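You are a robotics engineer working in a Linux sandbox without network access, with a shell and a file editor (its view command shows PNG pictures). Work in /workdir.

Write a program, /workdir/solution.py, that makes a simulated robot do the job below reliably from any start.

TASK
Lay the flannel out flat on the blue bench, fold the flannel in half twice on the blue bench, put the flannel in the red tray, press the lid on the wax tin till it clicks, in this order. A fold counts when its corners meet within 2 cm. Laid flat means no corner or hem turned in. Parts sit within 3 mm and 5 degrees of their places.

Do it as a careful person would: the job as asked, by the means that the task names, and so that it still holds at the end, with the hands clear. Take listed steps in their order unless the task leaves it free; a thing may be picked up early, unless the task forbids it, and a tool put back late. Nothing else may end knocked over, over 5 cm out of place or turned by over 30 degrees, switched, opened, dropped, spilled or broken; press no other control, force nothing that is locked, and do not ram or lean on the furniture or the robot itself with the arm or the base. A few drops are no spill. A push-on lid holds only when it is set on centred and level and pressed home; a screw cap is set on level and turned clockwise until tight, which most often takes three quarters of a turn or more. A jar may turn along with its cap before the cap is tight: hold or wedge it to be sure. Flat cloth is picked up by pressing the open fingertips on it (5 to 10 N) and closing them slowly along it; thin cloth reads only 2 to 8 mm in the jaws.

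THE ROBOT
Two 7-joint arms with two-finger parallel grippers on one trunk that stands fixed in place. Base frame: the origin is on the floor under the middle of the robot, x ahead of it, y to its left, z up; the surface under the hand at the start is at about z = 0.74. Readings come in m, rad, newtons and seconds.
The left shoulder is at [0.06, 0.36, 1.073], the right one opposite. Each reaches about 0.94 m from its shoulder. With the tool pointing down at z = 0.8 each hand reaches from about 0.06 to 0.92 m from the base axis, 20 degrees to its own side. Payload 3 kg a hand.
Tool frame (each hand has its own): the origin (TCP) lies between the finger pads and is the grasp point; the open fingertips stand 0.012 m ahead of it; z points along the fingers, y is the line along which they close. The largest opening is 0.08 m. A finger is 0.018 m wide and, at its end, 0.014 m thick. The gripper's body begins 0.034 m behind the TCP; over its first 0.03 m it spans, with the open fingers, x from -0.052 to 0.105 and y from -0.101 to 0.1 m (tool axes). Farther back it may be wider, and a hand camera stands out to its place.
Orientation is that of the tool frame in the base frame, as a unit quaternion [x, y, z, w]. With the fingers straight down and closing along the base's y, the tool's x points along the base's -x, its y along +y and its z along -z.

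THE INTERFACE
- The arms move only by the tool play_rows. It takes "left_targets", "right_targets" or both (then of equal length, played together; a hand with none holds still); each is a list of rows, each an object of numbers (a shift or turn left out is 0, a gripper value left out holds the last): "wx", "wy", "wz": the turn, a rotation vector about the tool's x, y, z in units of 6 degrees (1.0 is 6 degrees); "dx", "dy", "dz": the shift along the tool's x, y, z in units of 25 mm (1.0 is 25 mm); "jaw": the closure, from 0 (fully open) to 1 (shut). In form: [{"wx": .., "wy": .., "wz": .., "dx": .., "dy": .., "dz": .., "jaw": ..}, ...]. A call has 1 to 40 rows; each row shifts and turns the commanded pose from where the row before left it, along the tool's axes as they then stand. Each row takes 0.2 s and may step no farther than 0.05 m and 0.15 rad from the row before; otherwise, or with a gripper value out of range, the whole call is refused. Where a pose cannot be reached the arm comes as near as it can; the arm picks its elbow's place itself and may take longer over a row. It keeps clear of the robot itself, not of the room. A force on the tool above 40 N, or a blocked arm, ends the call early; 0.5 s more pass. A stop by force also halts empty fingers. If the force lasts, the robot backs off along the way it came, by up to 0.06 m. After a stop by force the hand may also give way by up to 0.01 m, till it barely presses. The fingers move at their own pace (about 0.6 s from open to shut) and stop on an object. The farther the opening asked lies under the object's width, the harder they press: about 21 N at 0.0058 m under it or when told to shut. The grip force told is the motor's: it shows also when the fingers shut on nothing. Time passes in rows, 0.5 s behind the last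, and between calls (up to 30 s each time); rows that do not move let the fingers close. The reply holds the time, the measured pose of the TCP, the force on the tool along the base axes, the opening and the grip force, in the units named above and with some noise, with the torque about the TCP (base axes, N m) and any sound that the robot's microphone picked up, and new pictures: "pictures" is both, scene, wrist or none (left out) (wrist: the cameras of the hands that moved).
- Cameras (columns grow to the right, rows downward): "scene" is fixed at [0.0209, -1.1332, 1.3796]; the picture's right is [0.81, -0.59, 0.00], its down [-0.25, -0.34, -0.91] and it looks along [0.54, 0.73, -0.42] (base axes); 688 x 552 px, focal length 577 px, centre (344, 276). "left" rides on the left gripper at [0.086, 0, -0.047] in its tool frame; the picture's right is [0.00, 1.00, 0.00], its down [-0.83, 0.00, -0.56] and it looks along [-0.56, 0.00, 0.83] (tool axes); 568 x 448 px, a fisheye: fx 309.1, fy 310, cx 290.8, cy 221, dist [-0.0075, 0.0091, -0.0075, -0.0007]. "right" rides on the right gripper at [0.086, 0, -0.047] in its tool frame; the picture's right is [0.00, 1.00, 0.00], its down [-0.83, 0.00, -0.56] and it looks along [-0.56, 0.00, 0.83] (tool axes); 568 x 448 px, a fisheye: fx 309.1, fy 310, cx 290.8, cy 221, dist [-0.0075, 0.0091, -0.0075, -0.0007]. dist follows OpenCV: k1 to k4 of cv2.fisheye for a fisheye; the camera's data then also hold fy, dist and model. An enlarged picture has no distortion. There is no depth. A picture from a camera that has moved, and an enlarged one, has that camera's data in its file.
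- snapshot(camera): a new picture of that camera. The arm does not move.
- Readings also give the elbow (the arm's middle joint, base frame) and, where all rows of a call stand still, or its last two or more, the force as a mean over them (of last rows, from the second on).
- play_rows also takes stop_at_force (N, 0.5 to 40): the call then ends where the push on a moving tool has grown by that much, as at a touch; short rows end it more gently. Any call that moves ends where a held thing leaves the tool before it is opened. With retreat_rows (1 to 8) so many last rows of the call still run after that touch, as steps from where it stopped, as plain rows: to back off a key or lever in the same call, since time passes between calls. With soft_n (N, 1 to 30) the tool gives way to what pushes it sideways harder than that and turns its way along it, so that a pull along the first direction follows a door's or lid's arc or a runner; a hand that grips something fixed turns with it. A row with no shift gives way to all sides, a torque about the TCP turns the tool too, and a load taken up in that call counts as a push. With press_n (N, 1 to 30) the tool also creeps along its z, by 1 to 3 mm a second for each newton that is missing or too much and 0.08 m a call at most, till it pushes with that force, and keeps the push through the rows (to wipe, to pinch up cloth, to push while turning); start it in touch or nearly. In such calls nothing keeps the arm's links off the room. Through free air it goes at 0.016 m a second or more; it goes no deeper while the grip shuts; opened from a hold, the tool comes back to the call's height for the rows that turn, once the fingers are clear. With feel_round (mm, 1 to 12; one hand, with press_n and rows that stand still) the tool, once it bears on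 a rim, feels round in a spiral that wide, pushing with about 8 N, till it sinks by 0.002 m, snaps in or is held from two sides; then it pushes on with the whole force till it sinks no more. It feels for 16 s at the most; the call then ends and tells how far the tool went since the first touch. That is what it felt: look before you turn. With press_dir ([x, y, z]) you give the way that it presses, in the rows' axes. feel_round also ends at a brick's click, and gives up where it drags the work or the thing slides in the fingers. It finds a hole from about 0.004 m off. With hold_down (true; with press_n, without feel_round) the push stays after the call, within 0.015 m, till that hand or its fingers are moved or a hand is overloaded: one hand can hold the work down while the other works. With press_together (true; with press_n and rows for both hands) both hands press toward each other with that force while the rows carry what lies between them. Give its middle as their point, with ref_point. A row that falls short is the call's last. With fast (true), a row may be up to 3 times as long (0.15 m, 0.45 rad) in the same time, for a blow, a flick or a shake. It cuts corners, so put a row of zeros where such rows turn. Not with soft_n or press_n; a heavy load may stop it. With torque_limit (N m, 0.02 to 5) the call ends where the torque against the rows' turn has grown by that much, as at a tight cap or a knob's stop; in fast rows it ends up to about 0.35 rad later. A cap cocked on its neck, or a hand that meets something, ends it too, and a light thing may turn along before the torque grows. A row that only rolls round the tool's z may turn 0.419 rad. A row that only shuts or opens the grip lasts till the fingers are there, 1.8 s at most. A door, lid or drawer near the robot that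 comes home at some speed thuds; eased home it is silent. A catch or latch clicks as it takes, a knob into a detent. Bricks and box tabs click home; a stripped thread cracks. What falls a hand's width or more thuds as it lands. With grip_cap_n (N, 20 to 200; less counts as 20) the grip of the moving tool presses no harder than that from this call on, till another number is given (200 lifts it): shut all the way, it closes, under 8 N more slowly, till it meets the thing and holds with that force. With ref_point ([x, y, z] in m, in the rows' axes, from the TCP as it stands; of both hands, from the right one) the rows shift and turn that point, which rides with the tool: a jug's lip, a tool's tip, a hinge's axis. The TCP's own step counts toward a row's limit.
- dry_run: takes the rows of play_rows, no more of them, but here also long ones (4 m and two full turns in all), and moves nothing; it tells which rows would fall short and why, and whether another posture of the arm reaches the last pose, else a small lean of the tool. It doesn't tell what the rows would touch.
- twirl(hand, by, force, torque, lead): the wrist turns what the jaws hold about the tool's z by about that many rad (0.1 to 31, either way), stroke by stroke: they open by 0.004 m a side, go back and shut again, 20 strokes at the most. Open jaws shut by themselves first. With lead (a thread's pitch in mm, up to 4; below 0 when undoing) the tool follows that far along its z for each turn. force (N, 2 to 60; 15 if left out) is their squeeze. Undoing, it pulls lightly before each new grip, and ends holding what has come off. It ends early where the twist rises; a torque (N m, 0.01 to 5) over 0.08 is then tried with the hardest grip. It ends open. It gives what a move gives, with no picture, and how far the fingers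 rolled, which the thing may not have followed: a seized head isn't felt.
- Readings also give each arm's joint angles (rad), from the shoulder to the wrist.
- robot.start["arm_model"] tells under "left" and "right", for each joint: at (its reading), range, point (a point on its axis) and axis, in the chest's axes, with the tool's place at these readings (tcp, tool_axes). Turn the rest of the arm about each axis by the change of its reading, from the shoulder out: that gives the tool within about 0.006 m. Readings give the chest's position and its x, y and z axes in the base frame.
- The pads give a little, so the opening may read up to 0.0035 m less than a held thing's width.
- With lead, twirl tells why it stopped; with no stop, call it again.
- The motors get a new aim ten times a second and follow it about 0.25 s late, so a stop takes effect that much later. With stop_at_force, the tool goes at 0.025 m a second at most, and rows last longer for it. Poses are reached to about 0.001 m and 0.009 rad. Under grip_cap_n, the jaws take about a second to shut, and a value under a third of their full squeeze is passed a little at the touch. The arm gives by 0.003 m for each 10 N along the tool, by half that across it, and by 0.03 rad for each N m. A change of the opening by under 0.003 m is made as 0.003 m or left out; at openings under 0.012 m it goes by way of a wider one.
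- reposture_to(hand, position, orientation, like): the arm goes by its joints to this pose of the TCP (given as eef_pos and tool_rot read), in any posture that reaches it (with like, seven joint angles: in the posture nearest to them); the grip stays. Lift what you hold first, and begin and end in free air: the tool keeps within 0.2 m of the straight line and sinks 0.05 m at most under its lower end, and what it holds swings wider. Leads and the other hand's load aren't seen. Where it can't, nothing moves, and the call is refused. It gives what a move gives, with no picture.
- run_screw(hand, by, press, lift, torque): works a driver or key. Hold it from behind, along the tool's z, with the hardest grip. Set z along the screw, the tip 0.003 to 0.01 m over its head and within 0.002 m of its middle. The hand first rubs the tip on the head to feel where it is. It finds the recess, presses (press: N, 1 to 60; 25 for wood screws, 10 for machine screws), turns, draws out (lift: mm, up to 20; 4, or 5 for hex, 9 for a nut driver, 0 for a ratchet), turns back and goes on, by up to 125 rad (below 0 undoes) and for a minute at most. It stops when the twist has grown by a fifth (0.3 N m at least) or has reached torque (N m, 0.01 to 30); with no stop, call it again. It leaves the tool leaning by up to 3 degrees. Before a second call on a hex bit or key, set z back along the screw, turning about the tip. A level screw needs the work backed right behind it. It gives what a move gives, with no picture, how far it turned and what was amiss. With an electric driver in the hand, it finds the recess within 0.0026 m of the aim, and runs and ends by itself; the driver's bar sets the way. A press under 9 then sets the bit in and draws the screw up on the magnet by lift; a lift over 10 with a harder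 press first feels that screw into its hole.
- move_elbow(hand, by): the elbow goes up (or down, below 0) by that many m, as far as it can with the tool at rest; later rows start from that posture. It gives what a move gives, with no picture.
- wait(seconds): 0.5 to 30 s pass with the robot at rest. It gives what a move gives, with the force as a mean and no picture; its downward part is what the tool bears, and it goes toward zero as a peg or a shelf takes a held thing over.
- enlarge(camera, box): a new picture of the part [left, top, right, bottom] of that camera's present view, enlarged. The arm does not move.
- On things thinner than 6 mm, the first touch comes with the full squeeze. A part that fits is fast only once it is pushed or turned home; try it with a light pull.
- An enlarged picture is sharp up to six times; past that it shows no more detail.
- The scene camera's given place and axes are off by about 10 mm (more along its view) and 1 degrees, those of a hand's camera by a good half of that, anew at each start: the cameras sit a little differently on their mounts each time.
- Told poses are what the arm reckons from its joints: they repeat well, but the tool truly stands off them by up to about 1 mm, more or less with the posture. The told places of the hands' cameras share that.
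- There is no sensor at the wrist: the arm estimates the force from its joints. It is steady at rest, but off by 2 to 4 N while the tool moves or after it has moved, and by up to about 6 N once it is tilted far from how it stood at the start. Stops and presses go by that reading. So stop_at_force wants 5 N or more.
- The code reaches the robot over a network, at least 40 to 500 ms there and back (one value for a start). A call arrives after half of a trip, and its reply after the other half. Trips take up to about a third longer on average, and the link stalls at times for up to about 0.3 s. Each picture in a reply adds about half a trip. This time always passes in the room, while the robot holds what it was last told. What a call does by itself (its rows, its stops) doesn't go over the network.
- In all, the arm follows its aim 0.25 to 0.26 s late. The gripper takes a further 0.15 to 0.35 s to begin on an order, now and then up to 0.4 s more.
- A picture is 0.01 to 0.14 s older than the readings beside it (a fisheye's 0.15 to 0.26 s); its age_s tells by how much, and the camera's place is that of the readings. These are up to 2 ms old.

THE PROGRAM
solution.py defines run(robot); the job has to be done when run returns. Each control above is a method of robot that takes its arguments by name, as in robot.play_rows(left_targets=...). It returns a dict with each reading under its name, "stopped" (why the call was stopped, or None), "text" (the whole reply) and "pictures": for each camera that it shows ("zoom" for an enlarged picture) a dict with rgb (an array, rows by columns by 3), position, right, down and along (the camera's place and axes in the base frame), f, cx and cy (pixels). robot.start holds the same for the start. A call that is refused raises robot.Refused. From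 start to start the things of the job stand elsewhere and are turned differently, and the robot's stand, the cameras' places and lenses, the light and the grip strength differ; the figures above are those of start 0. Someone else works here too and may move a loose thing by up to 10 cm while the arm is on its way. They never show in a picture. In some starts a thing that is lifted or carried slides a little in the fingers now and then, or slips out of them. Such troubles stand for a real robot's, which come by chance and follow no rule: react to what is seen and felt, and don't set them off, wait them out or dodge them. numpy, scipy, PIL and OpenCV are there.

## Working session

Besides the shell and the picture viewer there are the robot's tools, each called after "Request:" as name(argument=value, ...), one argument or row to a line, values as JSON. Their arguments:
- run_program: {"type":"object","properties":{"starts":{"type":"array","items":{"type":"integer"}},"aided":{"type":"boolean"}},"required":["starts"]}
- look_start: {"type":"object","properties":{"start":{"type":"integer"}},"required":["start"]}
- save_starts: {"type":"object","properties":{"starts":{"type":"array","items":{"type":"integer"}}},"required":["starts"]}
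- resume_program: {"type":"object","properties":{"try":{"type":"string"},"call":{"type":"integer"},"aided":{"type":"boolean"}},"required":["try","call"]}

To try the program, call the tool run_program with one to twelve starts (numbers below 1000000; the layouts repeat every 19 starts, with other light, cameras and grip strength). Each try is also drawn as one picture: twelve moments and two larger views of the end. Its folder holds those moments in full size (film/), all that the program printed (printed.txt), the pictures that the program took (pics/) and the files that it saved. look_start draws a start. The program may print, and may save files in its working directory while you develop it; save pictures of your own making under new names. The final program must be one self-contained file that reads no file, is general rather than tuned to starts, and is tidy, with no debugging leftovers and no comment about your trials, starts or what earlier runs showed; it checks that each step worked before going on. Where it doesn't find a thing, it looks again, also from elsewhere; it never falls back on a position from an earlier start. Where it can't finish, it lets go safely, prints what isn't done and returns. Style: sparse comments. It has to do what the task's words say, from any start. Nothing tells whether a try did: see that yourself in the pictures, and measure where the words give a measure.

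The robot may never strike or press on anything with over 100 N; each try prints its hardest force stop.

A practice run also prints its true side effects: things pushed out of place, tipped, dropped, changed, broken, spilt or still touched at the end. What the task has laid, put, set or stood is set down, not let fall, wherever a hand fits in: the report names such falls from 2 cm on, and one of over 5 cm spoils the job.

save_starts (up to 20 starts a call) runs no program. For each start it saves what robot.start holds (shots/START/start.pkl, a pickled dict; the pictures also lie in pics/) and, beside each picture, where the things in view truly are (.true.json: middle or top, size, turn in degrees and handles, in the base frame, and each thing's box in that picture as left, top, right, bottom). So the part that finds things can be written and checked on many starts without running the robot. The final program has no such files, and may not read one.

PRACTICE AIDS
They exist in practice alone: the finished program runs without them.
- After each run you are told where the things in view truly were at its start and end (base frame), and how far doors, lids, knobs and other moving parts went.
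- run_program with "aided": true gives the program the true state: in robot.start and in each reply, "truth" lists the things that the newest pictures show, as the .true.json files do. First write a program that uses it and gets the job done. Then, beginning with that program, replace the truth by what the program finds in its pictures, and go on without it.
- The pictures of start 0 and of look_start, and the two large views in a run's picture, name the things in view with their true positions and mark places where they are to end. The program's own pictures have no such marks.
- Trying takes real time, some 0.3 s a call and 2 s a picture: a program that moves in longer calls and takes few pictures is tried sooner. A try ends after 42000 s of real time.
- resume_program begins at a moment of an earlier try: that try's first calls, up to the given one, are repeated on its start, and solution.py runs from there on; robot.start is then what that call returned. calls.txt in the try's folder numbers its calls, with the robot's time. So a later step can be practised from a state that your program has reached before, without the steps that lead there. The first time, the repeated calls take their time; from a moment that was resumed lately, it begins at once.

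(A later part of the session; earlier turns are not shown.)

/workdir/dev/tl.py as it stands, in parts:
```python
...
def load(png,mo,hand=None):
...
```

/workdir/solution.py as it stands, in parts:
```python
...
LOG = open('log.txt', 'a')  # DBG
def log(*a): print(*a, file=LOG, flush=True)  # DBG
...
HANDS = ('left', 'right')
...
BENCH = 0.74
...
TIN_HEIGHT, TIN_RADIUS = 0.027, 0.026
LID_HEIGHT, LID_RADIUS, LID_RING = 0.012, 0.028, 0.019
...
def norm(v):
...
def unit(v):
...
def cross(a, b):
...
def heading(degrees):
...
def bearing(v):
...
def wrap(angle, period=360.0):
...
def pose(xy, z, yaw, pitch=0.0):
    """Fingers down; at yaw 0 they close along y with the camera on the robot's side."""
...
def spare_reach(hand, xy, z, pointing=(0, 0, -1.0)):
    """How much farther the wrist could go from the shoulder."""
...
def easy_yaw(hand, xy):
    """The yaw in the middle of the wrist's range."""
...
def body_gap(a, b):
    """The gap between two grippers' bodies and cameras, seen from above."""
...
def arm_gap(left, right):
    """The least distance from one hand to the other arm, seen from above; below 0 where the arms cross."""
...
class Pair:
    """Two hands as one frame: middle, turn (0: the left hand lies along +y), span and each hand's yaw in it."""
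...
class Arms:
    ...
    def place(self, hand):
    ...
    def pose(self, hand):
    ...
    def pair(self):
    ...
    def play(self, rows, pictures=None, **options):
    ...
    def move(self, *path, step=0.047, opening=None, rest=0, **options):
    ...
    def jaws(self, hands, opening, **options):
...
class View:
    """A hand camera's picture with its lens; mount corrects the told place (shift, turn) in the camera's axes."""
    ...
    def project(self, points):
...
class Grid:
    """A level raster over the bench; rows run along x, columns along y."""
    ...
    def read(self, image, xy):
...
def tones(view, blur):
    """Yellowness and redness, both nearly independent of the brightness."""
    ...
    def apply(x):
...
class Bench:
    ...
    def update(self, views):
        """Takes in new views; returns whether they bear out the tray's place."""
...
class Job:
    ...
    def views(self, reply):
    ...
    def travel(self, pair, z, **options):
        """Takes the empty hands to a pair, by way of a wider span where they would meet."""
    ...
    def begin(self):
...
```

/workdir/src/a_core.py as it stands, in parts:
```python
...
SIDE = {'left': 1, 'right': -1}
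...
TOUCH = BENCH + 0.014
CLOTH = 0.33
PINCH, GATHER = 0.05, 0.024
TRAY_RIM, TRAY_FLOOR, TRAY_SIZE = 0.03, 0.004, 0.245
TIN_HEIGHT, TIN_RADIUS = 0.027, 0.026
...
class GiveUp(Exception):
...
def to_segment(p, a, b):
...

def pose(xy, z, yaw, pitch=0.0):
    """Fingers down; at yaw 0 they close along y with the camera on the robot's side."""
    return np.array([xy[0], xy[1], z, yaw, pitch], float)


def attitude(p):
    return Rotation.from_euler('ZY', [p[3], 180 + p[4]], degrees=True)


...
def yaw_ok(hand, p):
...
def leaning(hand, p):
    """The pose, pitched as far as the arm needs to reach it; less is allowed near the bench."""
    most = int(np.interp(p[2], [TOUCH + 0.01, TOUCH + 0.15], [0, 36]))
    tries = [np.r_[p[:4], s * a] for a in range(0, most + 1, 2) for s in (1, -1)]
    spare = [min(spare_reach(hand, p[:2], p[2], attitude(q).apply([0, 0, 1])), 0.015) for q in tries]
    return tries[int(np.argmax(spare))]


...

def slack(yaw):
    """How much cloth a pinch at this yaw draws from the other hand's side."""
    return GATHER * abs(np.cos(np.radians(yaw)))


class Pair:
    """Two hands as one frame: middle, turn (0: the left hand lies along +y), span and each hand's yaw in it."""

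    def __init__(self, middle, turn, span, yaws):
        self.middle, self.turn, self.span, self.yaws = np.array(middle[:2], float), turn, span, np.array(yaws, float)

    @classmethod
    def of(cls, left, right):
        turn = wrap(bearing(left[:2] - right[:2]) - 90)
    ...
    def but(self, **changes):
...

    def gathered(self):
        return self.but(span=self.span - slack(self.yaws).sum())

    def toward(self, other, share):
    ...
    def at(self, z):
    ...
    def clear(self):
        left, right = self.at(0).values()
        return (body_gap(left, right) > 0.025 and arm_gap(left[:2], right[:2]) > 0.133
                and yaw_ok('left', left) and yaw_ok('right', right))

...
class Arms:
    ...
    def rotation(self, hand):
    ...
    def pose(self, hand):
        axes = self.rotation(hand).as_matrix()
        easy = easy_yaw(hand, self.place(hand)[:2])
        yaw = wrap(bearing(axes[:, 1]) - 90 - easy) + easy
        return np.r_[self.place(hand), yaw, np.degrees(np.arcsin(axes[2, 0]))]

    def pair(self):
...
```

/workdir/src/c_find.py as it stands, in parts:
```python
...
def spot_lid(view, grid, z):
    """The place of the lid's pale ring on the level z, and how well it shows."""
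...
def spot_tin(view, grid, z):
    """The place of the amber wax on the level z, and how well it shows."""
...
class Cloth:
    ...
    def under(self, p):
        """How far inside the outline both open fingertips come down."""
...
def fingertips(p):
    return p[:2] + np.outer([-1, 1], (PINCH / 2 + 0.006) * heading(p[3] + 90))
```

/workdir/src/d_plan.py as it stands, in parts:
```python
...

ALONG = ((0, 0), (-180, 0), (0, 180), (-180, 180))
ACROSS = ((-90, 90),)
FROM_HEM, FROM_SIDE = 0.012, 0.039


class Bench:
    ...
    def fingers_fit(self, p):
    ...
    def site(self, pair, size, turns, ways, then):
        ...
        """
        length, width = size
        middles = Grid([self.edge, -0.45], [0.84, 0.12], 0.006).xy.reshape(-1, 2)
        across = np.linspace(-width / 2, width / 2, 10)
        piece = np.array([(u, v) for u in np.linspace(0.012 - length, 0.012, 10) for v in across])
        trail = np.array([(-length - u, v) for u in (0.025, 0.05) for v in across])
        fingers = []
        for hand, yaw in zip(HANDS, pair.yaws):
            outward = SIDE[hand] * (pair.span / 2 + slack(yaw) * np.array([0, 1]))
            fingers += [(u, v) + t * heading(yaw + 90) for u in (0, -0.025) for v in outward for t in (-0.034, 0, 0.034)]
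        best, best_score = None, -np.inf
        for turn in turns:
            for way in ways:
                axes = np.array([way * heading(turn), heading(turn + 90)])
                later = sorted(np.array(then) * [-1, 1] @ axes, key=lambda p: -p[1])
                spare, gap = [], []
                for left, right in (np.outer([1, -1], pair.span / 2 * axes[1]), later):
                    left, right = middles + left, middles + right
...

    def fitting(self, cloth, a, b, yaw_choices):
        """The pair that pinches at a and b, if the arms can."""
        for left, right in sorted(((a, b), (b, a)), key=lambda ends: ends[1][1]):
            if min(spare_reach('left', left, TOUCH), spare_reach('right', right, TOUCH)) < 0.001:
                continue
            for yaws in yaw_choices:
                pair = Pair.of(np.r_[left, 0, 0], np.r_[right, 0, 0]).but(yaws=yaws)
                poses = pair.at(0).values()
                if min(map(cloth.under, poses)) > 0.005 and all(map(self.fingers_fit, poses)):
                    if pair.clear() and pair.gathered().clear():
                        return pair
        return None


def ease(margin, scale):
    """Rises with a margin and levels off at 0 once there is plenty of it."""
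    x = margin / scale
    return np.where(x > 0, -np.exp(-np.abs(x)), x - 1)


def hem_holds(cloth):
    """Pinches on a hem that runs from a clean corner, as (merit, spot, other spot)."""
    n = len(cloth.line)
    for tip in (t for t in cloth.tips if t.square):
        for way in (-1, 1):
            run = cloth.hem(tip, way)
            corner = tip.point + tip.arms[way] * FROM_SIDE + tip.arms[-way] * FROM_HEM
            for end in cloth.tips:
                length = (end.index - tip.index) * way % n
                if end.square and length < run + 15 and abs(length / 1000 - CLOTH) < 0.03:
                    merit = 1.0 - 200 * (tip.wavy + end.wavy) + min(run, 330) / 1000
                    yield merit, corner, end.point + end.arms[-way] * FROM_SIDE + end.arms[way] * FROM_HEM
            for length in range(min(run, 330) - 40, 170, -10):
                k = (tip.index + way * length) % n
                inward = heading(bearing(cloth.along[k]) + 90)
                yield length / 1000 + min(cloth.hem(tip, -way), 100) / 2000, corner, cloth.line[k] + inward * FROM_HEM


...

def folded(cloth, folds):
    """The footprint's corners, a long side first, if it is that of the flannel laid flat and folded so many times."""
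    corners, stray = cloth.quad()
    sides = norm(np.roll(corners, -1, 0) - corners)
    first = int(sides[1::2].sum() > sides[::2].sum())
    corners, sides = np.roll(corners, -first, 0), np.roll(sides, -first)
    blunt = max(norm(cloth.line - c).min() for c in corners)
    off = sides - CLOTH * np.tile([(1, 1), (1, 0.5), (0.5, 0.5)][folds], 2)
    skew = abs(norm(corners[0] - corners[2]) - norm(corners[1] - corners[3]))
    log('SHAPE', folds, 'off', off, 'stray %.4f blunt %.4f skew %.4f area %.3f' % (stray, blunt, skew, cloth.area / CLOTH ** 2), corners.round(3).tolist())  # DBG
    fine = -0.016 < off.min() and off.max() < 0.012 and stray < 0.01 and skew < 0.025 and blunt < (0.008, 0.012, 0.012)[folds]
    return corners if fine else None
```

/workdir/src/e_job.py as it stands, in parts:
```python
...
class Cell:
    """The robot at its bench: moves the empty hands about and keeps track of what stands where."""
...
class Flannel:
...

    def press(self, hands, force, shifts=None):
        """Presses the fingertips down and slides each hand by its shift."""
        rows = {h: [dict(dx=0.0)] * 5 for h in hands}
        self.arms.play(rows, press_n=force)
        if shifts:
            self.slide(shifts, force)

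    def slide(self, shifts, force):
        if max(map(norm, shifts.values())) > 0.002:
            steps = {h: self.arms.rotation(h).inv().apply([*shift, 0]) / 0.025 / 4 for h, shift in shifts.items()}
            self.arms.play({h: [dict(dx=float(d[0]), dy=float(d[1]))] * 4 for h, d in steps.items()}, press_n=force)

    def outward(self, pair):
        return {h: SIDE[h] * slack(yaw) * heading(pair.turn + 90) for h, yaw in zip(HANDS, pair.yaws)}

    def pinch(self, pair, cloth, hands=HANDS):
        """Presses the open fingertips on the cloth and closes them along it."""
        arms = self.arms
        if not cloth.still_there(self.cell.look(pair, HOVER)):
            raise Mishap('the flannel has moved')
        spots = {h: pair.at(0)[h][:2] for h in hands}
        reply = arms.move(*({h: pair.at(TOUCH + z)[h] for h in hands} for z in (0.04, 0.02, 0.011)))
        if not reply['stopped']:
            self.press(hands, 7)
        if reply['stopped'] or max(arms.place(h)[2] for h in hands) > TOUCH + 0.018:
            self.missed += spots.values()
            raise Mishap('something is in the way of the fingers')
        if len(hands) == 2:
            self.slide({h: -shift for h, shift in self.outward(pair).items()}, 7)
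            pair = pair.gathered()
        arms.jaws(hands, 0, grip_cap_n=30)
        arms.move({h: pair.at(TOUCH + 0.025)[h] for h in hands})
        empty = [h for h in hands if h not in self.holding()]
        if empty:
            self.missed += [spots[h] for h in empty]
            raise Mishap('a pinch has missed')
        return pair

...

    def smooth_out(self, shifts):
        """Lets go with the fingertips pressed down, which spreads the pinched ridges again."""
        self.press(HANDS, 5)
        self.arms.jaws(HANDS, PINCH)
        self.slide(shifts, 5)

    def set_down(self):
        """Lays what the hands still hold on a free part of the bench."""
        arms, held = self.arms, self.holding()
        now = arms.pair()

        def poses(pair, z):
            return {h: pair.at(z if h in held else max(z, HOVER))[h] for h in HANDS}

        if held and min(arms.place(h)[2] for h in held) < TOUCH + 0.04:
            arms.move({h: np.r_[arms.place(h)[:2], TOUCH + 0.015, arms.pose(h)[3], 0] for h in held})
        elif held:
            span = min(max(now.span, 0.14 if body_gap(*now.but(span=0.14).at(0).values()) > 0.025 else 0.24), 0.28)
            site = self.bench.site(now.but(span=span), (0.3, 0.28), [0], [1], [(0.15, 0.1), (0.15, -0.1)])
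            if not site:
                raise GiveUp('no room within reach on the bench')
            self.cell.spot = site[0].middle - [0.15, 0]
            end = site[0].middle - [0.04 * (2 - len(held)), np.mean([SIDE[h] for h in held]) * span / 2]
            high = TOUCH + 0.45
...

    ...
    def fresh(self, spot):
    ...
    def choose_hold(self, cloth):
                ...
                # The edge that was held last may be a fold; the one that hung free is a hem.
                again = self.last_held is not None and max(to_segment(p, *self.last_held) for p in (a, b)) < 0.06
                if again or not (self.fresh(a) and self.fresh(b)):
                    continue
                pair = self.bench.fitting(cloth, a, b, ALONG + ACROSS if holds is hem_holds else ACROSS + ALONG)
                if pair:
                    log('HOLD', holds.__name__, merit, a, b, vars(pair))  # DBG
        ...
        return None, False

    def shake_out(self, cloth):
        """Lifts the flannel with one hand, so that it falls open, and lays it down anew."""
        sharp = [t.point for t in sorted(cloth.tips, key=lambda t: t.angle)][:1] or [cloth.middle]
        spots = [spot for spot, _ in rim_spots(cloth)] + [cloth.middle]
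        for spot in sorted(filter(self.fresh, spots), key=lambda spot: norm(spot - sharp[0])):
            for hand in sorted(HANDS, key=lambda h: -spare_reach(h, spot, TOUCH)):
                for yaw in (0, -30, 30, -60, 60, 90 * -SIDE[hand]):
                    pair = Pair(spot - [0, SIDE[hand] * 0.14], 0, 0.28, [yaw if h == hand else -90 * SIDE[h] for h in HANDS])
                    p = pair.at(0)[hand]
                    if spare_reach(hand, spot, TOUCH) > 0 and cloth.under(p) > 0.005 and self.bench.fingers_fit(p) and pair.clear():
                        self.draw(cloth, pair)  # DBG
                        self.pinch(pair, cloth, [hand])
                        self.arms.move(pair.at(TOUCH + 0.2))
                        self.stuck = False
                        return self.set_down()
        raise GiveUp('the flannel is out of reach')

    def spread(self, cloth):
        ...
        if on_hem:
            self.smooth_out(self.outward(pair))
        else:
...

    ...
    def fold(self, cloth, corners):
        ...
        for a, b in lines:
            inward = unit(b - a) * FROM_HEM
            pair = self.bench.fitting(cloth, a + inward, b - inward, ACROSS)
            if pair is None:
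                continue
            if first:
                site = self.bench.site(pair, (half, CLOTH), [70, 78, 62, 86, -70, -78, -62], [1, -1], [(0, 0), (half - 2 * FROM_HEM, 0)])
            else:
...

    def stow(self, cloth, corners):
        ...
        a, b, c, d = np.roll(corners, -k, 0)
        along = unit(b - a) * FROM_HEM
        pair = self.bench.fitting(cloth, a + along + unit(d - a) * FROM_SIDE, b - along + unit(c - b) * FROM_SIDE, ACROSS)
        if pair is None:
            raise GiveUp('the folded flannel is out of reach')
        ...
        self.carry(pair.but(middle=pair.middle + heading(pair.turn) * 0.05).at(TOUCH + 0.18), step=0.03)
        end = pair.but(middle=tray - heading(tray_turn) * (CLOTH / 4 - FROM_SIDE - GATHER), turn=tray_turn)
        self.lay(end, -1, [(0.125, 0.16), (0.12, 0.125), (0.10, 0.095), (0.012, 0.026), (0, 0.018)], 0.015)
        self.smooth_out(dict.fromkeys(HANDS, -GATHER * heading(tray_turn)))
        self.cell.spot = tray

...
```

```bash
cd /workdir; cat >> src/c_find.py <<'E'


def ring_middle(view, image, rough, z, radius, edge):
    """The middle and radius of a bright ring, or of a bright disc's edge, on the level z."""
    rays = heading(np.arange(0, 360, 5.0))
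    radii = radius + np.arange(-0.005, 0.005, 0.0001)
    circle = np.r_[rough, radius]
    for _ in range(2):
        spots = circle[:2] + radii[:, None] * rays[:, None]
        uv = view.project(np.dstack([spots, np.full(spots.shape[:2], z)])).astype(np.float32)
        profile = cv2.remap(image, uv[..., 0], uv[..., 1], cv2.INTER_LINEAR)
        strength = gaussian_filter1d(-profile if edge else profile, 5, axis=1, order=int(edge), mode='nearest')
        rim = spots[np.arange(len(rays)), strength.argmax(1)]
        circle = least_squares(lambda c: (norm(rim - c[:2]) - c[2]) / 0.0002, circle, loss='cauchy', x_scale=0.001).x
    log('RING', circle, np.median(abs(norm(rim - circle[:2]) - circle[2])).round(5))  # DBG
    return circle[:2], circle[2]


def find_lid(view, near, z):
    rough, score = spot_lid(view, Grid(near - 0.09, near + 0.09, 0.001), z)
    log('lid score', score)  # DBG
    return ring_middle(view, view.rgb[..., 0].astype(np.float32), rough, z, LID_RING, False)[0] if score > 0.06 else None


def find_tin(view, near, z):
    rough, score = spot_tin(view, Grid(near - 0.09, near + 0.09, 0.001), z)
    log('tin score', score)  # DBG
    return ring_middle(view, tones(view, 0.6)[0], rough, z, TIN_RADIUS - 0.001, True)[0] if score > 0.15 else None
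E
cat > dev/l1.py <<'E'


def lid_test(cell):
    arms, bench = cell.arms, cell.bench
    hand = 'right'
    cell.travel(Pair([0.42, -0.05], 0, 0.7, [0, 0]), 1.0, opening=0.08)
    def over(xy, z, yaw, **kw):
        return arms.move({hand: pose(xy, z, yaw)}, **kw)
    def locate(xy, find, z, yaws):
        found = []
        for yaw in yaws:
            v = cell.views(over(xy, z + 0.08, yaw, rest=2, pictures='wrist'))[0]
            found.append(find(v, xy, z))
        log('FOUND', found, np.mean(found, 0), {k: o['centre'] for k, o in arms.truth.items() if 'wax' in k})
        return np.mean(found, 0)
    e = easy_yaw(hand, bench.lid)
    lid = locate(bench.lid, find_lid, BENCH + LID_HEIGHT, [e + 90, e - 90])
    yaw = e - 90
    over(lid, BENCH + 0.04, yaw)
    over(lid, BENCH + 0.015, yaw, step=0.01, pictures='wrist')
    arms.jaws([hand], 0, grip_cap_n=30, pictures='wrist')
    over(lid, BENCH + 0.1, yaw, pictures='wrist')
    tin = locate(bench.tin, find_tin, BENCH + TIN_HEIGHT, [yaw, yaw + 180])
    yaw += 180
    over(tin, BENCH + TIN_HEIGHT + 0.019, yaw, step=0.02, pictures='wrist')
    still = {hand: [dict(dx=0.0)] * 6}
    for options in (dict(press_n=6), dict(press_n=8, feel_round=3), dict(press_n=15), dict(press_n=28)):
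        r = arms.play(still, pictures='wrist', **options)
        log('PRESS', options, [l for l in r['text'].splitlines() if not l.startswith(('left', 'chest', 'right_j', 'right_e'))], {k: (o['centre'], o['tilt']) for k, o in arms.truth.items() if 'wax' in k})
    arms.jaws([hand], 0.075)
    over(tin, BENCH + 0.1, yaw, rest=2, pictures='both')
    over(tin, BENCH + TIN_HEIGHT + 0.03, yaw, opening=0.0)
    for options in (dict(press_n=10), dict(press_n=30)):
        r = arms.play({hand: [dict(dx=0.0)] * 8}, pictures='wrist', **options)
        log('PRESS', options, [l for l in r['text'].splitlines() if not l.startswith(('left', 'chest', 'right_j', 'right_e'))], {k: (o['centre'], o['tilt']) for k, o in arms.truth.items() if 'wax' in k})
    r = arms.play({hand: [dict(dz=0.04)] * 6}, pictures='wrist')
    log('PRESS', [l for l in r['text'].splitlines() if not l.startswith(('left', 'chest', 'right_j', 'right_e'))], {k: (o['centre'], o['tilt']) for k, o in arms.truth.items() if 'wax' in k})
    over(tin, BENCH + 0.1, yaw, rest=2, pictures='both')
E
cat > dev/fakebot.py <<'E'
"""Kinematic stand-in with drawn pictures, to catch slips in the code before a real try."""
import os,sys,json,glob,pickle,traceback
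os.makedirs('/workdir/tmp/fake',exist_ok=True); os.chdir('/workdir/tmp/fake')
exec(compile(open('/workdir/solution.py').read(),'/workdir/solution.py','exec'))
L=pickle.load(open('../layouts.pkl','rb'))
class Fake:
    class Refused(Exception): pass
    def __init__(s,n):
        s.start=pickle.load(open(f'/workdir/shots/{n}/start.pkl','rb')); T=L[n]
        s.cam={h:s.start['pictures'][h] for h in HANDS}
        s.p={h:np.array(s.start[h+'_eef_pos']) for h in HANDS}; s.r={h:Rotation.from_quat(s.start[h+'_tool_rot']) for h in HANDS}
        s.w=dict.fromkeys(HANDS,0.08); s.t=0; s.edge=T['blue bench']['top'][0]-.3375
        s.tray=np.array(T['red tray']['centre'][:2]); s.tin=np.array(T['wax tin']['centre'][:2]); s.lid=np.array(T['wax tin lid']['centre'][:2]); s.lidz=.752
        s.poly=np.array(T['flannel']['corners'])[:,:2]; c=s.poly.mean(0); s.poly=c+(s.poly-c)*1.15
        s.tex=cv2.GaussianBlur(np.random.rand(1200,1200).astype(np.float32),(0,0),2)*2+0.0
        s.worst=dict(reach=1,gap=1,arm=1,yaw=0,room=1); s.held=None
        s.start['pictures']={h:s.draw(h) for h in HANDS}
    def draw(s,h):
        R=s.r[h]; pic=dict(s.cam[h]); pic.update(position=s.p[h]+R.apply([.086,0,-.047]),right=R.apply([0,1,0]),down=R.apply(unit([-.83,0,-.56])),along=R.apply(unit([-.56,0,.83])))
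        v=View(pic,h); px=np.stack(np.meshgrid(np.arange(568),np.arange(448)),-1); d=v.rays(px)
        hit=lambda z:(v.place+d*((z-v.place[2])/np.minimum(d[...,2],-1e-3))[...,None])[...,:2]
        q=hit(.74); m=((q+[0,1.2])/.002).astype(np.float32)
        im=np.array([80,105,140.])*(cv2.remap(s.tex,m[...,0],m[...,1],1,borderMode=cv2.BORDER_REFLECT)[...,None]*.5+.5)
        im[q[...,0]<s.edge-.008]=(40,50,45)
        im[abs(hit(.77)-s.tray).max(-1)<.1225]=(190,60,55)
        im[norm(hit(.767)-s.tin)<.025]=(200,150,50)
        r=norm(hit(s.lidz)-s.lid); im[r<.028]=(30,50,100); im[abs(r-.019)<.0012]=(200,200,200)
        q=hit(.743); P=s.poly if cross(s.poly,np.roll(s.poly,-1,0)).sum()>0 else s.poly[::-1]
        a=np.clip(np.min([cross(unit(b-a),q-a) for a,b in zip(P,np.roll(P,-1,0))],0)/.0012+.5,0,1)[...,None]
        im=im*(1-a)+a*np.array([200,170,50])
        pic['rgb']=im.clip(0,255).astype(np.uint8); return pic
    def wait(s,seconds): return s.play_rows(right_targets=[{}])
    def play_rows(s,left_targets=None,right_targets=None,pictures=None,**o):
        rows={h:r for h,r in zip(HANDS,(left_targets,right_targets)) if r}
        n={len(r) for r in rows.values()}; assert len(n)==1 and 1<=max(n)<=40,n
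        stopped=None; sound=''
        for k in range(max(n)):
            for h,r in rows.items():
                g=lambda a:r[k].get(a,0); d=np.array([g('dx'),g('dy'),g('dz')])*.025; w=np.radians([g('wx'),g('wy'),g('wz')])*6
                assert norm(d)<=.05 and norm(w)<=(.419 if norm(w[:2])+norm(d)<1e-9 else .15),(d,w)
                s.p[h]=s.p[h]+s.r[h].apply(d); s.r[h]=s.r[h]*Rotation.from_rotvec(w)
                atlid=norm(s.p[h][:2]-s.lid)<.01
                if 'press_n' in o:
                    s.p[h][2]=.754 if not atlid else .771 if s.held else .780
                    if atlid and o['press_n']>20: sound='sound: a click'
                if 'jaw' in r[k]:
                    s.w[h]=.08*(1-r[k]['jaw'])
                    if s.w[h]<.001 and s.p[h][2]<.765: s.w[h]=.055 if atlid else .003; s.held=h if atlid else None
                    elif s.held==h: s.held=None
                if s.held==h: s.lid=s.p[h][:2].copy(); s.lidz=s.p[h][2]-.003
            ax={h:s.r[h].as_matrix() for h in HANDS}
            P={h:np.r_[s.p[h],wrap(bearing(ax[h][:,1])-90-easy_yaw(h,s.p[h][:2]))+easy_yaw(h,s.p[h][:2])] for h in HANDS}
            now=dict(reach=min(spare_reach(h,s.p[h][:2],s.p[h][2],ax[h][:,2]) for h in HANDS),gap=body_gap(P['left'],P['right']),arm=arm_gap(s.p['left'][:2],s.p['right'][:2]),yaw=-max(abs(P[h][3]-easy_yaw(h,P[h][:2])) for h in HANDS))
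            for a,v in now.items():
                if v<s.worst[a]: s.worst[a]=round(float(v),3); s.worst[a+'@']=round(s.t)
            s.t+=.2
            if 'stop_at_force' in o and norm(s.p['left']-s.p['right'])>s.taut: stopped='force'; break
        s.t+=.8
        out=dict(t=round(s.t,1),stopped=stopped,text=sound,pictures={h:s.draw(h) for h in rows} if pictures else {})
        for h in HANDS: out.update({h+'_eef_pos':list(s.p[h]),h+'_tool_rot':list(s.r[h].as_quat()),h+'_grip_width':s.w[h],h+'_contact_force':[0,0,0],h+'_gripper_force':0,h+'_ft_torque':[0,0,0]})
        return out
real_lay=Flannel.lay
def lay(self,pair,way,profile,step):
    real_lay(self,pair,way,profile,step); f=self.arms.robot; f.n+=self.stage==LOOSE
    box=lambda a,l,w:[(a,-w/2),(a,w/2),(a-l,w/2),(a-l,-w/2)]
    P={LOOSE:[(.02,-.22),(.02,.22),(-.22,0)] if f.n==1 else [(.012,-.165),(.012,.1),(-.1,.165),(-.318,.165),(-.318,-.165)] if f.n==2 else box(.012,.33,.33),FLAT:box(.012,.165,.33),HALF:box(.012,.165,.165),QUARTER:box(.063,.165,.165)}[self.stage]
    f.poly=pair.middle+np.array(P)@np.array([way*heading(pair.turn),heading(pair.turn+90)]); f.taut=.24
Flannel.lay=lay
for n in map(int,sys.argv[1:]):
    f=Fake(n); f.n=0; f.taut=.41; t=time.process_time(); LOG=open(f'log{n}.txt','w')
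    try: run(f)
    except Exception: traceback.print_exc()
    print(n,'t',round(f.t),'cpu',round(time.process_time()-t),f.worst,[l.split()[1] if l[0]=='S' else l.strip() for l in open(f'log{n}.txt') if l.startswith(('STAGE','MISHAP'))],flush=True)
E
cat > dev/m1.py <<'E'
MOST = 8


def run(robot):
    cell = Cell(robot)
    try:
        cell.begin()
        Flannel(cell).do()
        lid_test(cell)
    except GiveUp as e:
        print('gave up', e)
E
cat > dev/build.sh <<'E'
#!/bin/bash
cd /workdir; F=""; for n in "$@"; do F="$F dev/$n.py"; done; cat src/[a-f]_*.py $F > solution.py; python3 -m py_compile solution.py && wc -l solution.py
E
dev/build.sh l1 m1; python3 dev/fakebot.py 0 3
```

```text
1183 solution.py
0 t 198 cpu 15 {'reach': 0.013, 'gap': 0.025, 'arm': 0.135, 'yaw': -92.866, 'room': 1, 'reach@': 93, 'gap@': 127, 'arm@': 127, 'yaw@': 169} ['-1', '-1', '-1', '0', '1', '2', '3']
gave up the flannel would not come right
3 t 186 cpu 14 {'reach': -0.05, 'gap': 0.071, 'arm': 0.175, 'yaw': -79.665, 'room': 1, 'reach@': 45, 'gap@': 8, 'arm@': 8, 'yaw@': 0} ['-1', '-1', '-1', '-1', '-1', '-1', '-1', '-1']
```

```bash
cd /workdir; grep -E "SITE|HOLD|SHAPE|BENCH|STAGE" tmp/fake/log3.txt | cut -c1-250 | head -24; grep -E "SITE|SHAPE|FOUND" tmp/fake/log0.txt | cut -c1-200 | tail -12
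```

```text
BENCH 0.41000000000000003 (array([0.6 , 0.18]), 0.0) [ 0.6   -0.466] [ 0.77  -0.458]
SHAPE 0 off [-0.1414 -0.2204 -0.1183 -0.1856] stray 0.0006 blunt 0.0012 skew 0.0103 area 0.234 [[0.484, -0.062], [0.558, -0.236], [0.667, -0.22], [0.62, -0.013]]
STAGE -1 call 3 area 0.23
HOLD rim_holds 0.02462413894782508 [ 0.5643 -0.0462] [ 0.6113 -0.2152] {'middle': array([ 0.5878, -0.1307]), 'turn': 15.541595213334858, 'span': 0.17541379649275027, 'yaws': array([-90.,  90.])}
SITE -0.129 [ 0.794 -0.156] 8 1 0.408 room 0.038 0.115 spare 0.022 0.195 gap 0.259 0.114
SHAPE 0 off [-0.0394  0.1077 -0.0388 -0.2854] stray 0.0233 blunt 0.0019 skew 0.0000 area 0.484 [[0.605, -0.205], [0.844, -0.37], [0.783, 0.064], [0.598, -0.161]]
STAGE -1 call 14 area 0.48
SITE -0.091 [ 0.746 -0.12 ] 0 1 0.28 room 0.037 0.069 spare 0.028 0.135 gap 0.135 0.055
SHAPE 0 off [ 0.106  -0.3283 -0.006  -0.0062] stray 0.0006 blunt 0.0018 skew 0.1149 area 0.484 [[0.844, -0.37], [0.784, 0.062], [0.783, 0.063], [0.577, -0.187]]
STAGE -1 call 24 area 0.48
SITE -0.091 [ 0.746 -0.12 ] 0 1 0.28 room 0.037 0.069 spare 0.028 0.135 gap 0.135 0.055
SHAPE 0 off [ 0.106  -0.3283 -0.006  -0.0062] stray 0.0006 blunt 0.0018 skew 0.1149 area 0.484 [[0.844, -0.37], [0.784, 0.062], [0.783, 0.063], [0.577, -0.187]]
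STAGE -1 call 34 area 0.48
SITE -0.091 [ 0.746 -0.12 ] 0 1 0.28 room 0.037 0.069 spare 0.028 0.135 gap 0.135 0.055
SHAPE 0 off [ 0.106  -0.3283 -0.006  -0.0062] stray 0.0006 blunt 0.0018 skew 0.1149 area 0.484 [[0.844, -0.37], [0.784, 0.062], [0.783, 0.063], [0.577, -0.187]]
STAGE -1 call 44 area 0.48
SITE -0.091 [ 0.746 -0.12 ] 0 1 0.28 room 0.037 0.069 spare 0.028 0.135 gap 0.135 0.055
SHAPE 0 off [ 0.106  -0.3283 -0.006  -0.0062] stray 0.0006 blunt 0.0018 skew 0.1149 area 0.484 [[0.844, -0.37], [0.784, 0.062], [0.783, 0.063], [0.577, -0.187]]
STAGE -1 call 54 area 0.48
SITE -0.091 [ 0.746 -0.12 ] 0 1 0.28 room 0.037 0.069 spare 0.028 0.135 gap 0.135 0.055
SHAPE 0 off [ 0.106  -0.3283 -0.006  -0.0062] stray 0.0006 blunt 0.0018 skew 0.1149 area 0.484 [[0.844, -0.37], [0.784, 0.062], [0.783, 0.063], [0.577, -0.187]]
STAGE -1 call 64 area 0.48
SITE -0.091 [ 0.746 -0.12 ] 0 1 0.28 room 0.037 0.069 spare 0.028 0.135 gap 0.135 0.055
SHAPE 0 off [ 0.106  -0.3283 -0.006  -0.0062] stray 0.0006 blunt 0.0018 skew 0.1149 area 0.484 [[0.844, -0.37], [0.784, 0.062], [0.783, 0.063], [0.577, -0.187]]
SHAPE 0 off [-0.0383  0.1076 -0.0396 -0.2858] stray 0.0232 blunt 0.0019 skew 0.0000 area 0.484 [[0.461, -0.094], [0.676, -0.291], [0.676, 0.147], [0.462, -0.049]]
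SITE -0.005 [ 0.656 -0.072] 0 1 0.239 room 0.065 0.071 spare 0.119 0.366 gap 0.094 0.115
SHAPE 0 off [ 0.0036 -0.0257 -0.0075  0.0089] stray 0.0239 blunt 0.0303 skew 0.0333 area 0.966 [[0.338, -0.236], [0.672, -0.236], [0.659, 0.068], [0.338, 0.102]]
SITE -0.005 [ 0.656 -0.072] 0 1 0.319 room 0.065 0.071 spare 0.137 0.366 gap 0.174 0.115
SHAPE 0 off [-0.0006 -0.0013 -0.0006 -0.0013] stray 0.0007 blunt 0.0009 skew 0.0001 area 1.000 [[0.338, -0.237], [0.668, -0.236], [0.668, 0.092], [0.338, 0.092]]
SITE -0.09 [0.536 0.018] -70 -1 0.305 room 0.108 0.104 spare 0.109 0.204 gap 0.071 0.006
SHAPE 1 off [-0.0022 -0.0025 -0.0022 -0.0025] stray 0.0009 blunt 0.0014 skew 0.0000 area 0.493 [[0.434, -0.181], [0.742, -0.069], [0.686, 0.084], [0.378, -0.028]]
SITE -0.199 [ 0.488 -0.072] 0 -1 0.138 room 0.147 0.158 spare 0.229 0.206 gap 0.006 0.006
SHAPE 2 off [-0.0022 -0.0064 -0.0024 -0.0057] stray 0.0008 blunt 0.0010 skew 0.0001 area 0.241 [[0.477, -0.152], [0.64, -0.151], [0.64, 0.007], [0.477, 0.008]]
SHAPE 2 off [-0.0034 -0.0099 -0.0036 -0.0099] stray 0.0010 blunt 0.0011 skew 0.0001 area 0.233 [[0.369, 0.202], [0.531, 0.202], [0.531, 0.358], [0.369, 0.358]]
FOUND [array([ 0.617, -0.331]), array([ 0.617, -0.331])] [ 0.617 -0.331] {}
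FOUND [array([ 0.358, -0.33 ]), array([ 0.358, -0.33 ])] [ 0.358 -0.33 ] {}
```

```bash
cd /workdir; python3 - <<'E'
p='/workdir/src/a_core.py'; s=open(p).read()
s=s.replace("PINCH, GATHER = 0.05, 0.024\n","PINCH, GATHER = 0.045, 0.021\n")
a=s.index('def slack(yaw):'); b=s.index('class Pair:')
s=s[:a]+s[b:]
s=s.replace('''    def gathered(self):
        return self.but(span=self.span - slack(self.yaws).sum())
''','''    def slack(self):
        """How much cloth the two pinches draw from between the hands."""
        return GATHER * np.abs(np.cos(np.radians(self.yaws))).sum()

    def gap(self):
        return body_gap(*self.at(0).values())
''')
s=s.replace('''        return (body_gap(left, right) > 0.025 and arm_gap(left[:2], right[:2]) > 0.133
                and yaw_ok('left', left) and yaw_ok('right', right))''','''        return self.gap() > 0.01 and arm_gap(left[:2], right[:2]) > 0.128 and yaw_ok('left', left) and yaw_ok('right', right)''')
s=s.replace('''def pose(xy, z, yaw, pitch=0.0):
    """Fingers down; at yaw 0 they close along y with the camera on the robot's side."""
    return np.array([xy[0], xy[1], z, yaw, pitch], float)


def attitude(p):
    return Rotation.from_euler('ZY', [p[3], 180 + p[4]], degrees=True)
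''','''def pose(xy, z, yaw, lean=0.0):
    """Fingers down, or leaning ahead; at yaw 0 they close along y with the camera on the robot's side."""
    return np.array([xy[0], xy[1], z, yaw, lean], float)


def attitude(p):
    return Rotation.from_euler('YZY', [-p[4], p[3], 180], degrees=True)
''')
s=s.replace('''    """The pose, pitched as far as the arm needs to reach it; less is allowed near the bench."""
    most = int(np.interp(p[2], [TOUCH + 0.01, TOUCH + 0.15], [0, 36]))
    tries = [np.r_[p[:4], s * a] for a in range(0, most + 1, 2) for s in (1, -1)]
    spare = [min(spare_reach(hand, p[:2], p[2], attitude(q).apply([0, 0, 1])), 0.015) for q in tries]
    return tries[int(np.argmax(spare))]
''','''    """The pose, leaning as far as the arm needs to reach it; less is allowed near the bench."""
    leans = np.radians(np.arange(0, np.interp(p[2], [TOUCH + 0.01, TOUCH + 0.15], [1, 41]), 2))
    spare = [min(spare_reach(hand, p[:2], p[2], (np.sin(a), 0, -np.cos(a))), 0.015) for a in leans]
    return np.r_[p[:4], np.degrees(leans[np.argmax(spare)])]
''')
s=s.replace('''        axes = self.rotation(hand).as_matrix()
        easy = easy_yaw(hand, self.place(hand)[:2])
        yaw = wrap(bearing(axes[:, 1]) - 90 - easy) + easy
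        return np.r_[self.place(hand), yaw, np.degrees(np.arcsin(axes[2, 0]))]
''','''        pointing = self.rotation(hand).apply([0, 0, 1])
        lean = np.degrees(np.arctan2(pointing[0], -pointing[2]))
        closing = (Rotation.from_euler('y', lean, degrees=True) * self.rotation(hand)).apply([0, 1, 0])
        easy = easy_yaw(hand, self.place(hand)[:2])
        return np.r_[self.place(hand), wrap(bearing(closing) - 90 - easy) + easy, lean]
''')
open(p,'w').write(s)

p='/workdir/src/c_find.py'; s=open(p).read()
s=s.replace("(PINCH / 2 + 0.006) * heading(p[3] + 90))","(PINCH / 2 + 0.003) * heading(p[3] + 90))")
open(p,'w').write(s)

p='/workdir/src/d_plan.py'; s=open(p).read()
s=s.replace('''ALONG = ((0, 0), (-180, 0), (0, 180), (-180, 180))
ACROSS = ((-90, 90),)
FROM_HEM, FROM_SIDE = 0.012, 0.039
''','''# A grasp is a spot and the direction along which the fingers close. It lies this far from an edge
# that runs beside the fingers, and this far from one that the outer finger stands on.
BESIDE, BEYOND = 0.012, PINCH / 2 + 0.0105
''')
s=s.replace("(pair.span / 2 + slack(yaw) * np.array([0, 1]))","(pair.span + pair.slack() * np.array([0, 1])) / 2").replace("(-0.034, 0, 0.034)","(-0.031, 0, 0.031)")
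a=s.index('    def fitting(self'); b=s.index('def ease(')
s=s[:a]+'''    def fitting(self, cloth, *grasps):
        """The pair that takes two grasps, if the arms can."""
        grasps = sorted(grasps, key=lambda grasp: -grasp[0][1])
        poses = [pose(spot, TOUCH, bearing(closing) - 90) for spot, closing in grasps]
        if not all(spare_reach(h, p[:2], TOUCH) > 0.001 and cloth.under(p) > 0.004 and self.fingers_fit(p) for h, p in zip(HANDS, poses)):
            return None
        pair = Pair.of(*poses)
        # Each camera points away from the other hand, or at the robot.
        pair.yaws = wrap(pair.yaws + [70, -70], 180) - [70, -70]
        return pair if pair.clear() and pair.but(span=pair.span - 0.8 * pair.slack()).clear() else None


'''+s[b:]
a=s.index('def hem_holds('); b=s.index('def folded(')
s=s[:a]+'''def corner_grasps(tip, way):
    """The grasps at a corner that close along and across the hem that runs the given way."""
    hem, side = tip.arms[way], tip.arms[-way]
    return (tip.point + hem * BEYOND + side * BESIDE, hem), (tip.point + hem * BESIDE + side * BEYOND, side)


def hem_holds(cloth):
    """Holds on a hem that runs from a clean corner, as (merit, grasp, other grasp)."""
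    n = len(cloth.line)
    for tip in (t for t in cloth.tips if t.square):
        for way in (-1, 1):
            run = cloth.hem(tip, way)
            for end in cloth.tips:
                length = (end.index - tip.index) * way % n
                if end.square and length < run + 15 and abs(length / 1000 - CLOTH) < 0.03:
                    merit = 1.0 - 200 * (tip.wavy + end.wavy) + min(run, 330) / 1000
                    for i, a in enumerate(corner_grasps(tip, way)):
                        for j, b in enumerate(corner_grasps(end, -way)):
                            yield merit - 0.1 * (i + j), a, b
            for length in range(min(run, 330) - 35, 160, -10):
                k = (tip.index + way * length) % n
                inward = heading(bearing(cloth.along[k]) + 90)
                merit = length / 1000 + min(cloth.hem(tip, -way), 100) / 2000
                for i, a in enumerate(corner_grasps(tip, way)):
                    yield merit - 0.01 * i, a, (cloth.line[k] + inward * BESIDE, cloth.along[k])


def rim_grasps(cloth):
    """Grasps just inside the outline, as (merit, grasp); those at corners are best."""
    ends = [(t.index, 0.08 if t.square else 0.02) for t in cloth.tips] + [(k, 0) for k in range(0, len(cloth.line), 40)]
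    inside = cloth.grid.xy[::2, ::2][cloth.depth[::2, ::2] > 0.009]
    for k, bonus in ends:
        near = inside[norm(inside - cloth.line[k]) < 0.06]
        for closing in heading(np.arange(0, 180, 30)):
            tips = near[:, None] + np.outer([-1, 1], (PINCH / 2 + 0.003) * closing)
            fit = near[cloth.grid.read(cloth.depth, tips).min(1) > 0.009]
            if len(fit):
                away = norm(fit - cloth.line[k])
                yield bonus - away.min(), (fit[away.argmin()], closing)


def rim_holds(cloth):
    """Holds well apart on the rim."""
    grasps = list(rim_grasps(cloth))
    for i, (merit, a) in enumerate(grasps):
        for other, b in grasps[:i]:
            apart = norm(a[0] - b[0])
            if 0.13 < apart < 0.36:
                yield 0.3 * min(apart, 0.28) + merit + other, a, b


'''+s[b:]
open(p,'w').write(s)

p='/workdir/src/e_job.py'; s=open(p).read()
s=s.replace('''    def press(self, hands, force, shifts=None):
        """Presses the fingertips down and slides each hand by its shift."""
        rows = {h: [dict(dx=0.0)] * 5 for h in hands}
        self.arms.play(rows, press_n=force)
        if shifts:
            self.slide(shifts, force)

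    def slide(self, shifts, force):
        if max(map(norm, shifts.values())) > 0.002:
            steps = {h: self.arms.rotation(h).inv().apply([*shift, 0]) / 0.025 / 4 for h, shift in shifts.items()}
            self.arms.play({h: [dict(dx=float(d[0]), dy=float(d[1]))] * 4 for h, d in steps.items()}, press_n=force)

    def outward(self, pair):
        return {h: SIDE[h] * slack(yaw) * heading(pair.turn + 90) for h, yaw in zip(HANDS, pair.yaws)}
''','''    def press(self, hands, force):
        self.arms.play({h: [dict(dx=0.0)] * 5 for h in hands}, press_n=force)

    def slide(self, pair, other, force):
        """Slides the pressed fingertips, and the cloth under them, from one pair's place to another's."""
        shifts = {h: other.at(0)[h][:3] - pair.at(0)[h][:3] for h in HANDS}
        if max(map(norm, shifts.values())) > 0.002:
            steps = {h: self.arms.rotation(h).inv().apply(shift) / 0.025 / 4 for h, shift in shifts.items()}
            self.arms.play({h: [dict(dx=float(d[0]), dy=float(d[1]))] * 4 for h, d in steps.items()}, press_n=force)
''')
s=s.replace('''            self.slide({h: -shift for h, shift in self.outward(pair).items()}, 7)
            pair = pair.gathered()
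''','''            wide, pair = pair, pair.but(span=pair.span - min(pair.slack(), max(pair.gap() - 0.018, 0)))
            self.slide(wide, pair, 7)
''')
s=s.replace('''    def smooth_out(self, shifts):''','''    def smooth_out(self, pair, other):''').replace("        self.slide(shifts, 5)","        self.slide(pair, other, 5)")
s=s.replace("self.smooth_out(self.outward(pair))","self.smooth_out(pair, pair.but(span=pair.span + pair.slack() + 0.004))")
s=s.replace("self.smooth_out(dict.fromkeys(HANDS, -GATHER * heading(tray_turn)))","self.smooth_out(end, end.but(middle=end.middle - GATHER * heading(tray_turn)))")
s=s.replace("0.14 if body_gap(*now.but(span=0.14).at(0).values()) > 0.025 else 0.24","0.14 if now.but(span=0.14).gap() > 0.02 else 0.24")
s=s.replace('''max(to_segment(p, *self.last_held) for p in (a, b)) < 0.06
                if again or not (self.fresh(a) and self.fresh(b)):
                    continue
                pair = self.bench.fitting(cloth, a, b, ALONG + ACROSS if holds is hem_holds else ACROSS + ALONG)
''','''max(to_segment(g[0], *self.last_held) for g in (a, b)) < 0.06
                if again or not (self.fresh(a[0]) and self.fresh(b[0])):
                    continue
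                pair = self.bench.fitting(cloth, a, b)
''')
a=s.index("        sharp = [t.point"); b=s.index("        raise GiveUp('the flannel is out of reach')")
s=s[:a]+'''        sharp = [t.point for t in sorted(cloth.tips, key=lambda t: t.angle)][:1] or [cloth.middle]
        grasps = [grasp for _, grasp in rim_grasps(cloth) if self.fresh(grasp[0])]
        for spot, closing in sorted(grasps, key=lambda grasp: norm(grasp[0] - sharp[0])):
            for hand in sorted(HANDS, key=lambda h: -spare_reach(h, spot, TOUCH)):
                yaws = [wrap(bearing(closing) - 90 + 70 * SIDE[h], 180) - 70 * SIDE[h] if h == hand else -90 * SIDE[h] for h in HANDS]
                pair = Pair(spot - [0, SIDE[hand] * 0.14], 0, 0.28, yaws)
                if spare_reach(hand, spot, TOUCH) > 0 and self.bench.fingers_fit(pair.at(0)[hand]) and pair.clear():
                    self.draw(cloth, pair)  # DBG
                    self.pinch(pair, cloth, [hand])
                    self.arms.move(pair.at(TOUCH + 0.2))
                    self.stuck = False
                    return self.set_down()
'''+s[b:]
s=s.replace('''            inward = unit(b - a) * FROM_HEM
            pair = self.bench.fitting(cloth, a + inward, b - inward, ACROSS)
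''','''            inward, across = unit(b - a) * BESIDE, heading(bearing(b - a) + 90)
            pair = self.bench.fitting(cloth, (a + inward, across), (b - inward, across))
''').replace("half - 2 * FROM_HEM","half - 2 * BESIDE")
s=s.replace('''        along = unit(b - a) * FROM_HEM
        pair = self.bench.fitting(cloth, a + along + unit(d - a) * FROM_SIDE, b - along + unit(c - b) * FROM_SIDE, ACROSS)
''','''        along, across = unit(b - a), unit(c + d - a - b)
        pair = self.bench.fitting(cloth, *((p + along * shift + across * (BEYOND + 0.004), across) for p, shift in ((a, BESIDE), (b, -BESIDE))))
''').replace("(CLOTH / 4 - FROM_SIDE - GATHER)","(CLOTH / 4 - BEYOND - 0.004 - GATHER)")
open(p,'w').write(s)
E
dev/build.sh l1 m1; (python3 dev/fakebot.py 0 1 2 3 4 5 6 7 8 9 > tmp/f1.txt 2>&1 &  python3 dev/fakebot.py 10 11 12 13 14 15 16 17 18 > tmp/f2.txt 2>&1; wait); cat tmp/f1.txt tmp/f2.txt | cut -c1-220
```

```text
1186 solution.py
0 t 212 cpu 15 {'reach': 0.015, 'gap': 0.018, 'arm': 0.135, 'yaw': -125.777, 'room': 1, 'reach@': 107, 'gap@': 18, 'arm@': 142, 'yaw@': 13} ['-1', '-1', '-1', '0', '1', '2', '3']
1 t 211 cpu 14 {'reach': -0.007, 'gap': 0.018, 'arm': 0.135, 'yaw': -98.672, 'room': 1, 'reach@': 107, 'gap@': 17, 'arm@': 142, 'yaw@': 190} ['-1', '-1', '-1', '0', '1', '2', '3']
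2 t 210 cpu 14 {'reach': 0.016, 'gap': 0.018, 'arm': 0.135, 'yaw': -107.275, 'room': 1, 'reach@': 128, 'gap@': 73, 'arm@': 161, 'yaw@': 106} ['-1', '-1', '-1', '0', '1', '2', '3']
3 t 214 cpu 12 {'reach': -0.041, 'gap': 0.018, 'arm': 0.135, 'yaw': -121.358, 'room': 1, 'reach@': 110, 'gap@': 79, 'arm@': 164, 'yaw@': 83} ['-1', '-1', '-1', '0', '1', '2', '3']
4 t 213 cpu 13 {'reach': 0.012, 'gap': 0.018, 'arm': 0.135, 'yaw': -112.352, 'room': 1, 'reach@': 109, 'gap@': 78, 'arm@': 164, 'yaw@': 185} ['-1', '-1', '-1', '0', '1', '2', '3']
5 t 212 cpu 13 {'reach': 0.01, 'gap': 0.018, 'arm': 0.135, 'yaw': -101.58, 'room': 1, 'reach@': 107, 'gap@': 73, 'arm@': 141, 'yaw@': 81} ['-1', '-1', '-1', '0', '1', '2', '3']
6 t 211 cpu 12 {'reach': 0.007, 'gap': 0.018, 'arm': 0.128, 'yaw': -116.47, 'room': 1, 'reach@': 12, 'gap@': 73, 'arm@': 18, 'yaw@': 190} ['-1', '-1', '-1', '0', '1', '2', '3']
7 t 212 cpu 13 {'reach': 0.012, 'gap': 0.018, 'arm': 0.126, 'yaw': -101.353, 'room': 1, 'reach@': 108, 'gap@': 74, 'arm@': 18, 'yaw@': 82} ['-1', '-1', '-1', '0', '1', '2', '3']
8 t 209 cpu 13 {'reach': -0.007, 'gap': 0.018, 'arm': 0.135, 'yaw': -96.831, 'room': 1, 'reach@': 105, 'gap@': 71, 'arm@': 140, 'yaw@': 79} ['-1', '-1', '-1', '0', '1', '2', '3']
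9 t 210 cpu 13 {'reach': -0.005, 'gap': 0.018, 'arm': 0.135, 'yaw': -109.453, 'room': 1, 'reach@': 106, 'gap@': 71, 'arm@': 140, 'yaw@': 187} ['-1', '-1', '-1', '0', '1', '2', '3']
10 t 210 cpu 13 {'reach': -0.005, 'gap': 0.018, 'arm': 0.135, 'yaw': -104.308, 'room': 1, 'reach@': 106, 'gap@': 72, 'arm@': 140, 'yaw@': 187} ['-1', '-1', '-1', '0', '1', '2', '3']
11 t 212 cpu 14 {'reach': -0.005, 'gap': 0.018, 'arm': 0.135, 'yaw': -122.293, 'room': 1, 'reach@': 109, 'gap@': 78, 'arm@': 143, 'yaw@': 19} ['-1', '-1', '-1', '0', '1', '2', '3']
12 t 212 cpu 13 {'reach': -0.007, 'gap': 0.018, 'arm': 0.135, 'yaw': -114.878, 'room': 1, 'reach@': 108, 'gap@': 78, 'arm@': 142, 'yaw@': 9} ['-1', '-1', '-1', '0', '1', '2', '3']
13 t 208 cpu 12 {'reach': 0.005, 'gap': 0.025, 'arm': 0.108, 'yaw': -114.155, 'room': 1, 'reach@': 86, 'gap@': 139, 'arm@': 105, 'yaw@': 105} ['-1', '-1', '-1', '0', '1', '2', '3']
14 t 209 cpu 12 {'reach': -0.039, 'gap': 0.018, 'arm': 0.135, 'yaw': -106.4, 'room': 1, 'reach@': 106, 'gap@': 71, 'arm@': 140, 'yaw@': 181} ['-1', '-1', '-1', '0', '1', '2', '3']
15 t 211 cpu 12 {'reach': 0.012, 'gap': 0.018, 'arm': 0.135, 'yaw': -114.778, 'room': 1, 'reach@': 107, 'gap@': 73, 'arm@': 142, 'yaw@': 9} ['-1', '-1', '-1', '0', '1', '2', '3']
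16 t 210 cpu 13 {'reach': -0.003, 'gap': 0.018, 'arm': 0.135, 'yaw': -105.68, 'room': 1, 'reach@': 106, 'gap@': 76, 'arm@': 141, 'yaw@': 80} ['-1', '-1', '-1', '0', '1', '2', '3']
17 t 209 cpu 13 {'reach': 0.016, 'gap': 0.018, 'arm': 0.135, 'yaw': -104.725, 'room': 1, 'reach@': 107, 'gap@': 71, 'arm@': 140, 'yaw@': 79} ['-1', '-1', '-1', '0', '1', '2', '3']
18 t 213 cpu 13 {'reach': 0.015, 'gap': 0.018, 'arm': 0.135, 'yaw': -112.657, 'room': 1, 'reach@': 51, 'gap@': 78, 'arm@': 163, 'yaw@': 185} ['-1', '-1', '-1', '0', '1', '2', '3']
```

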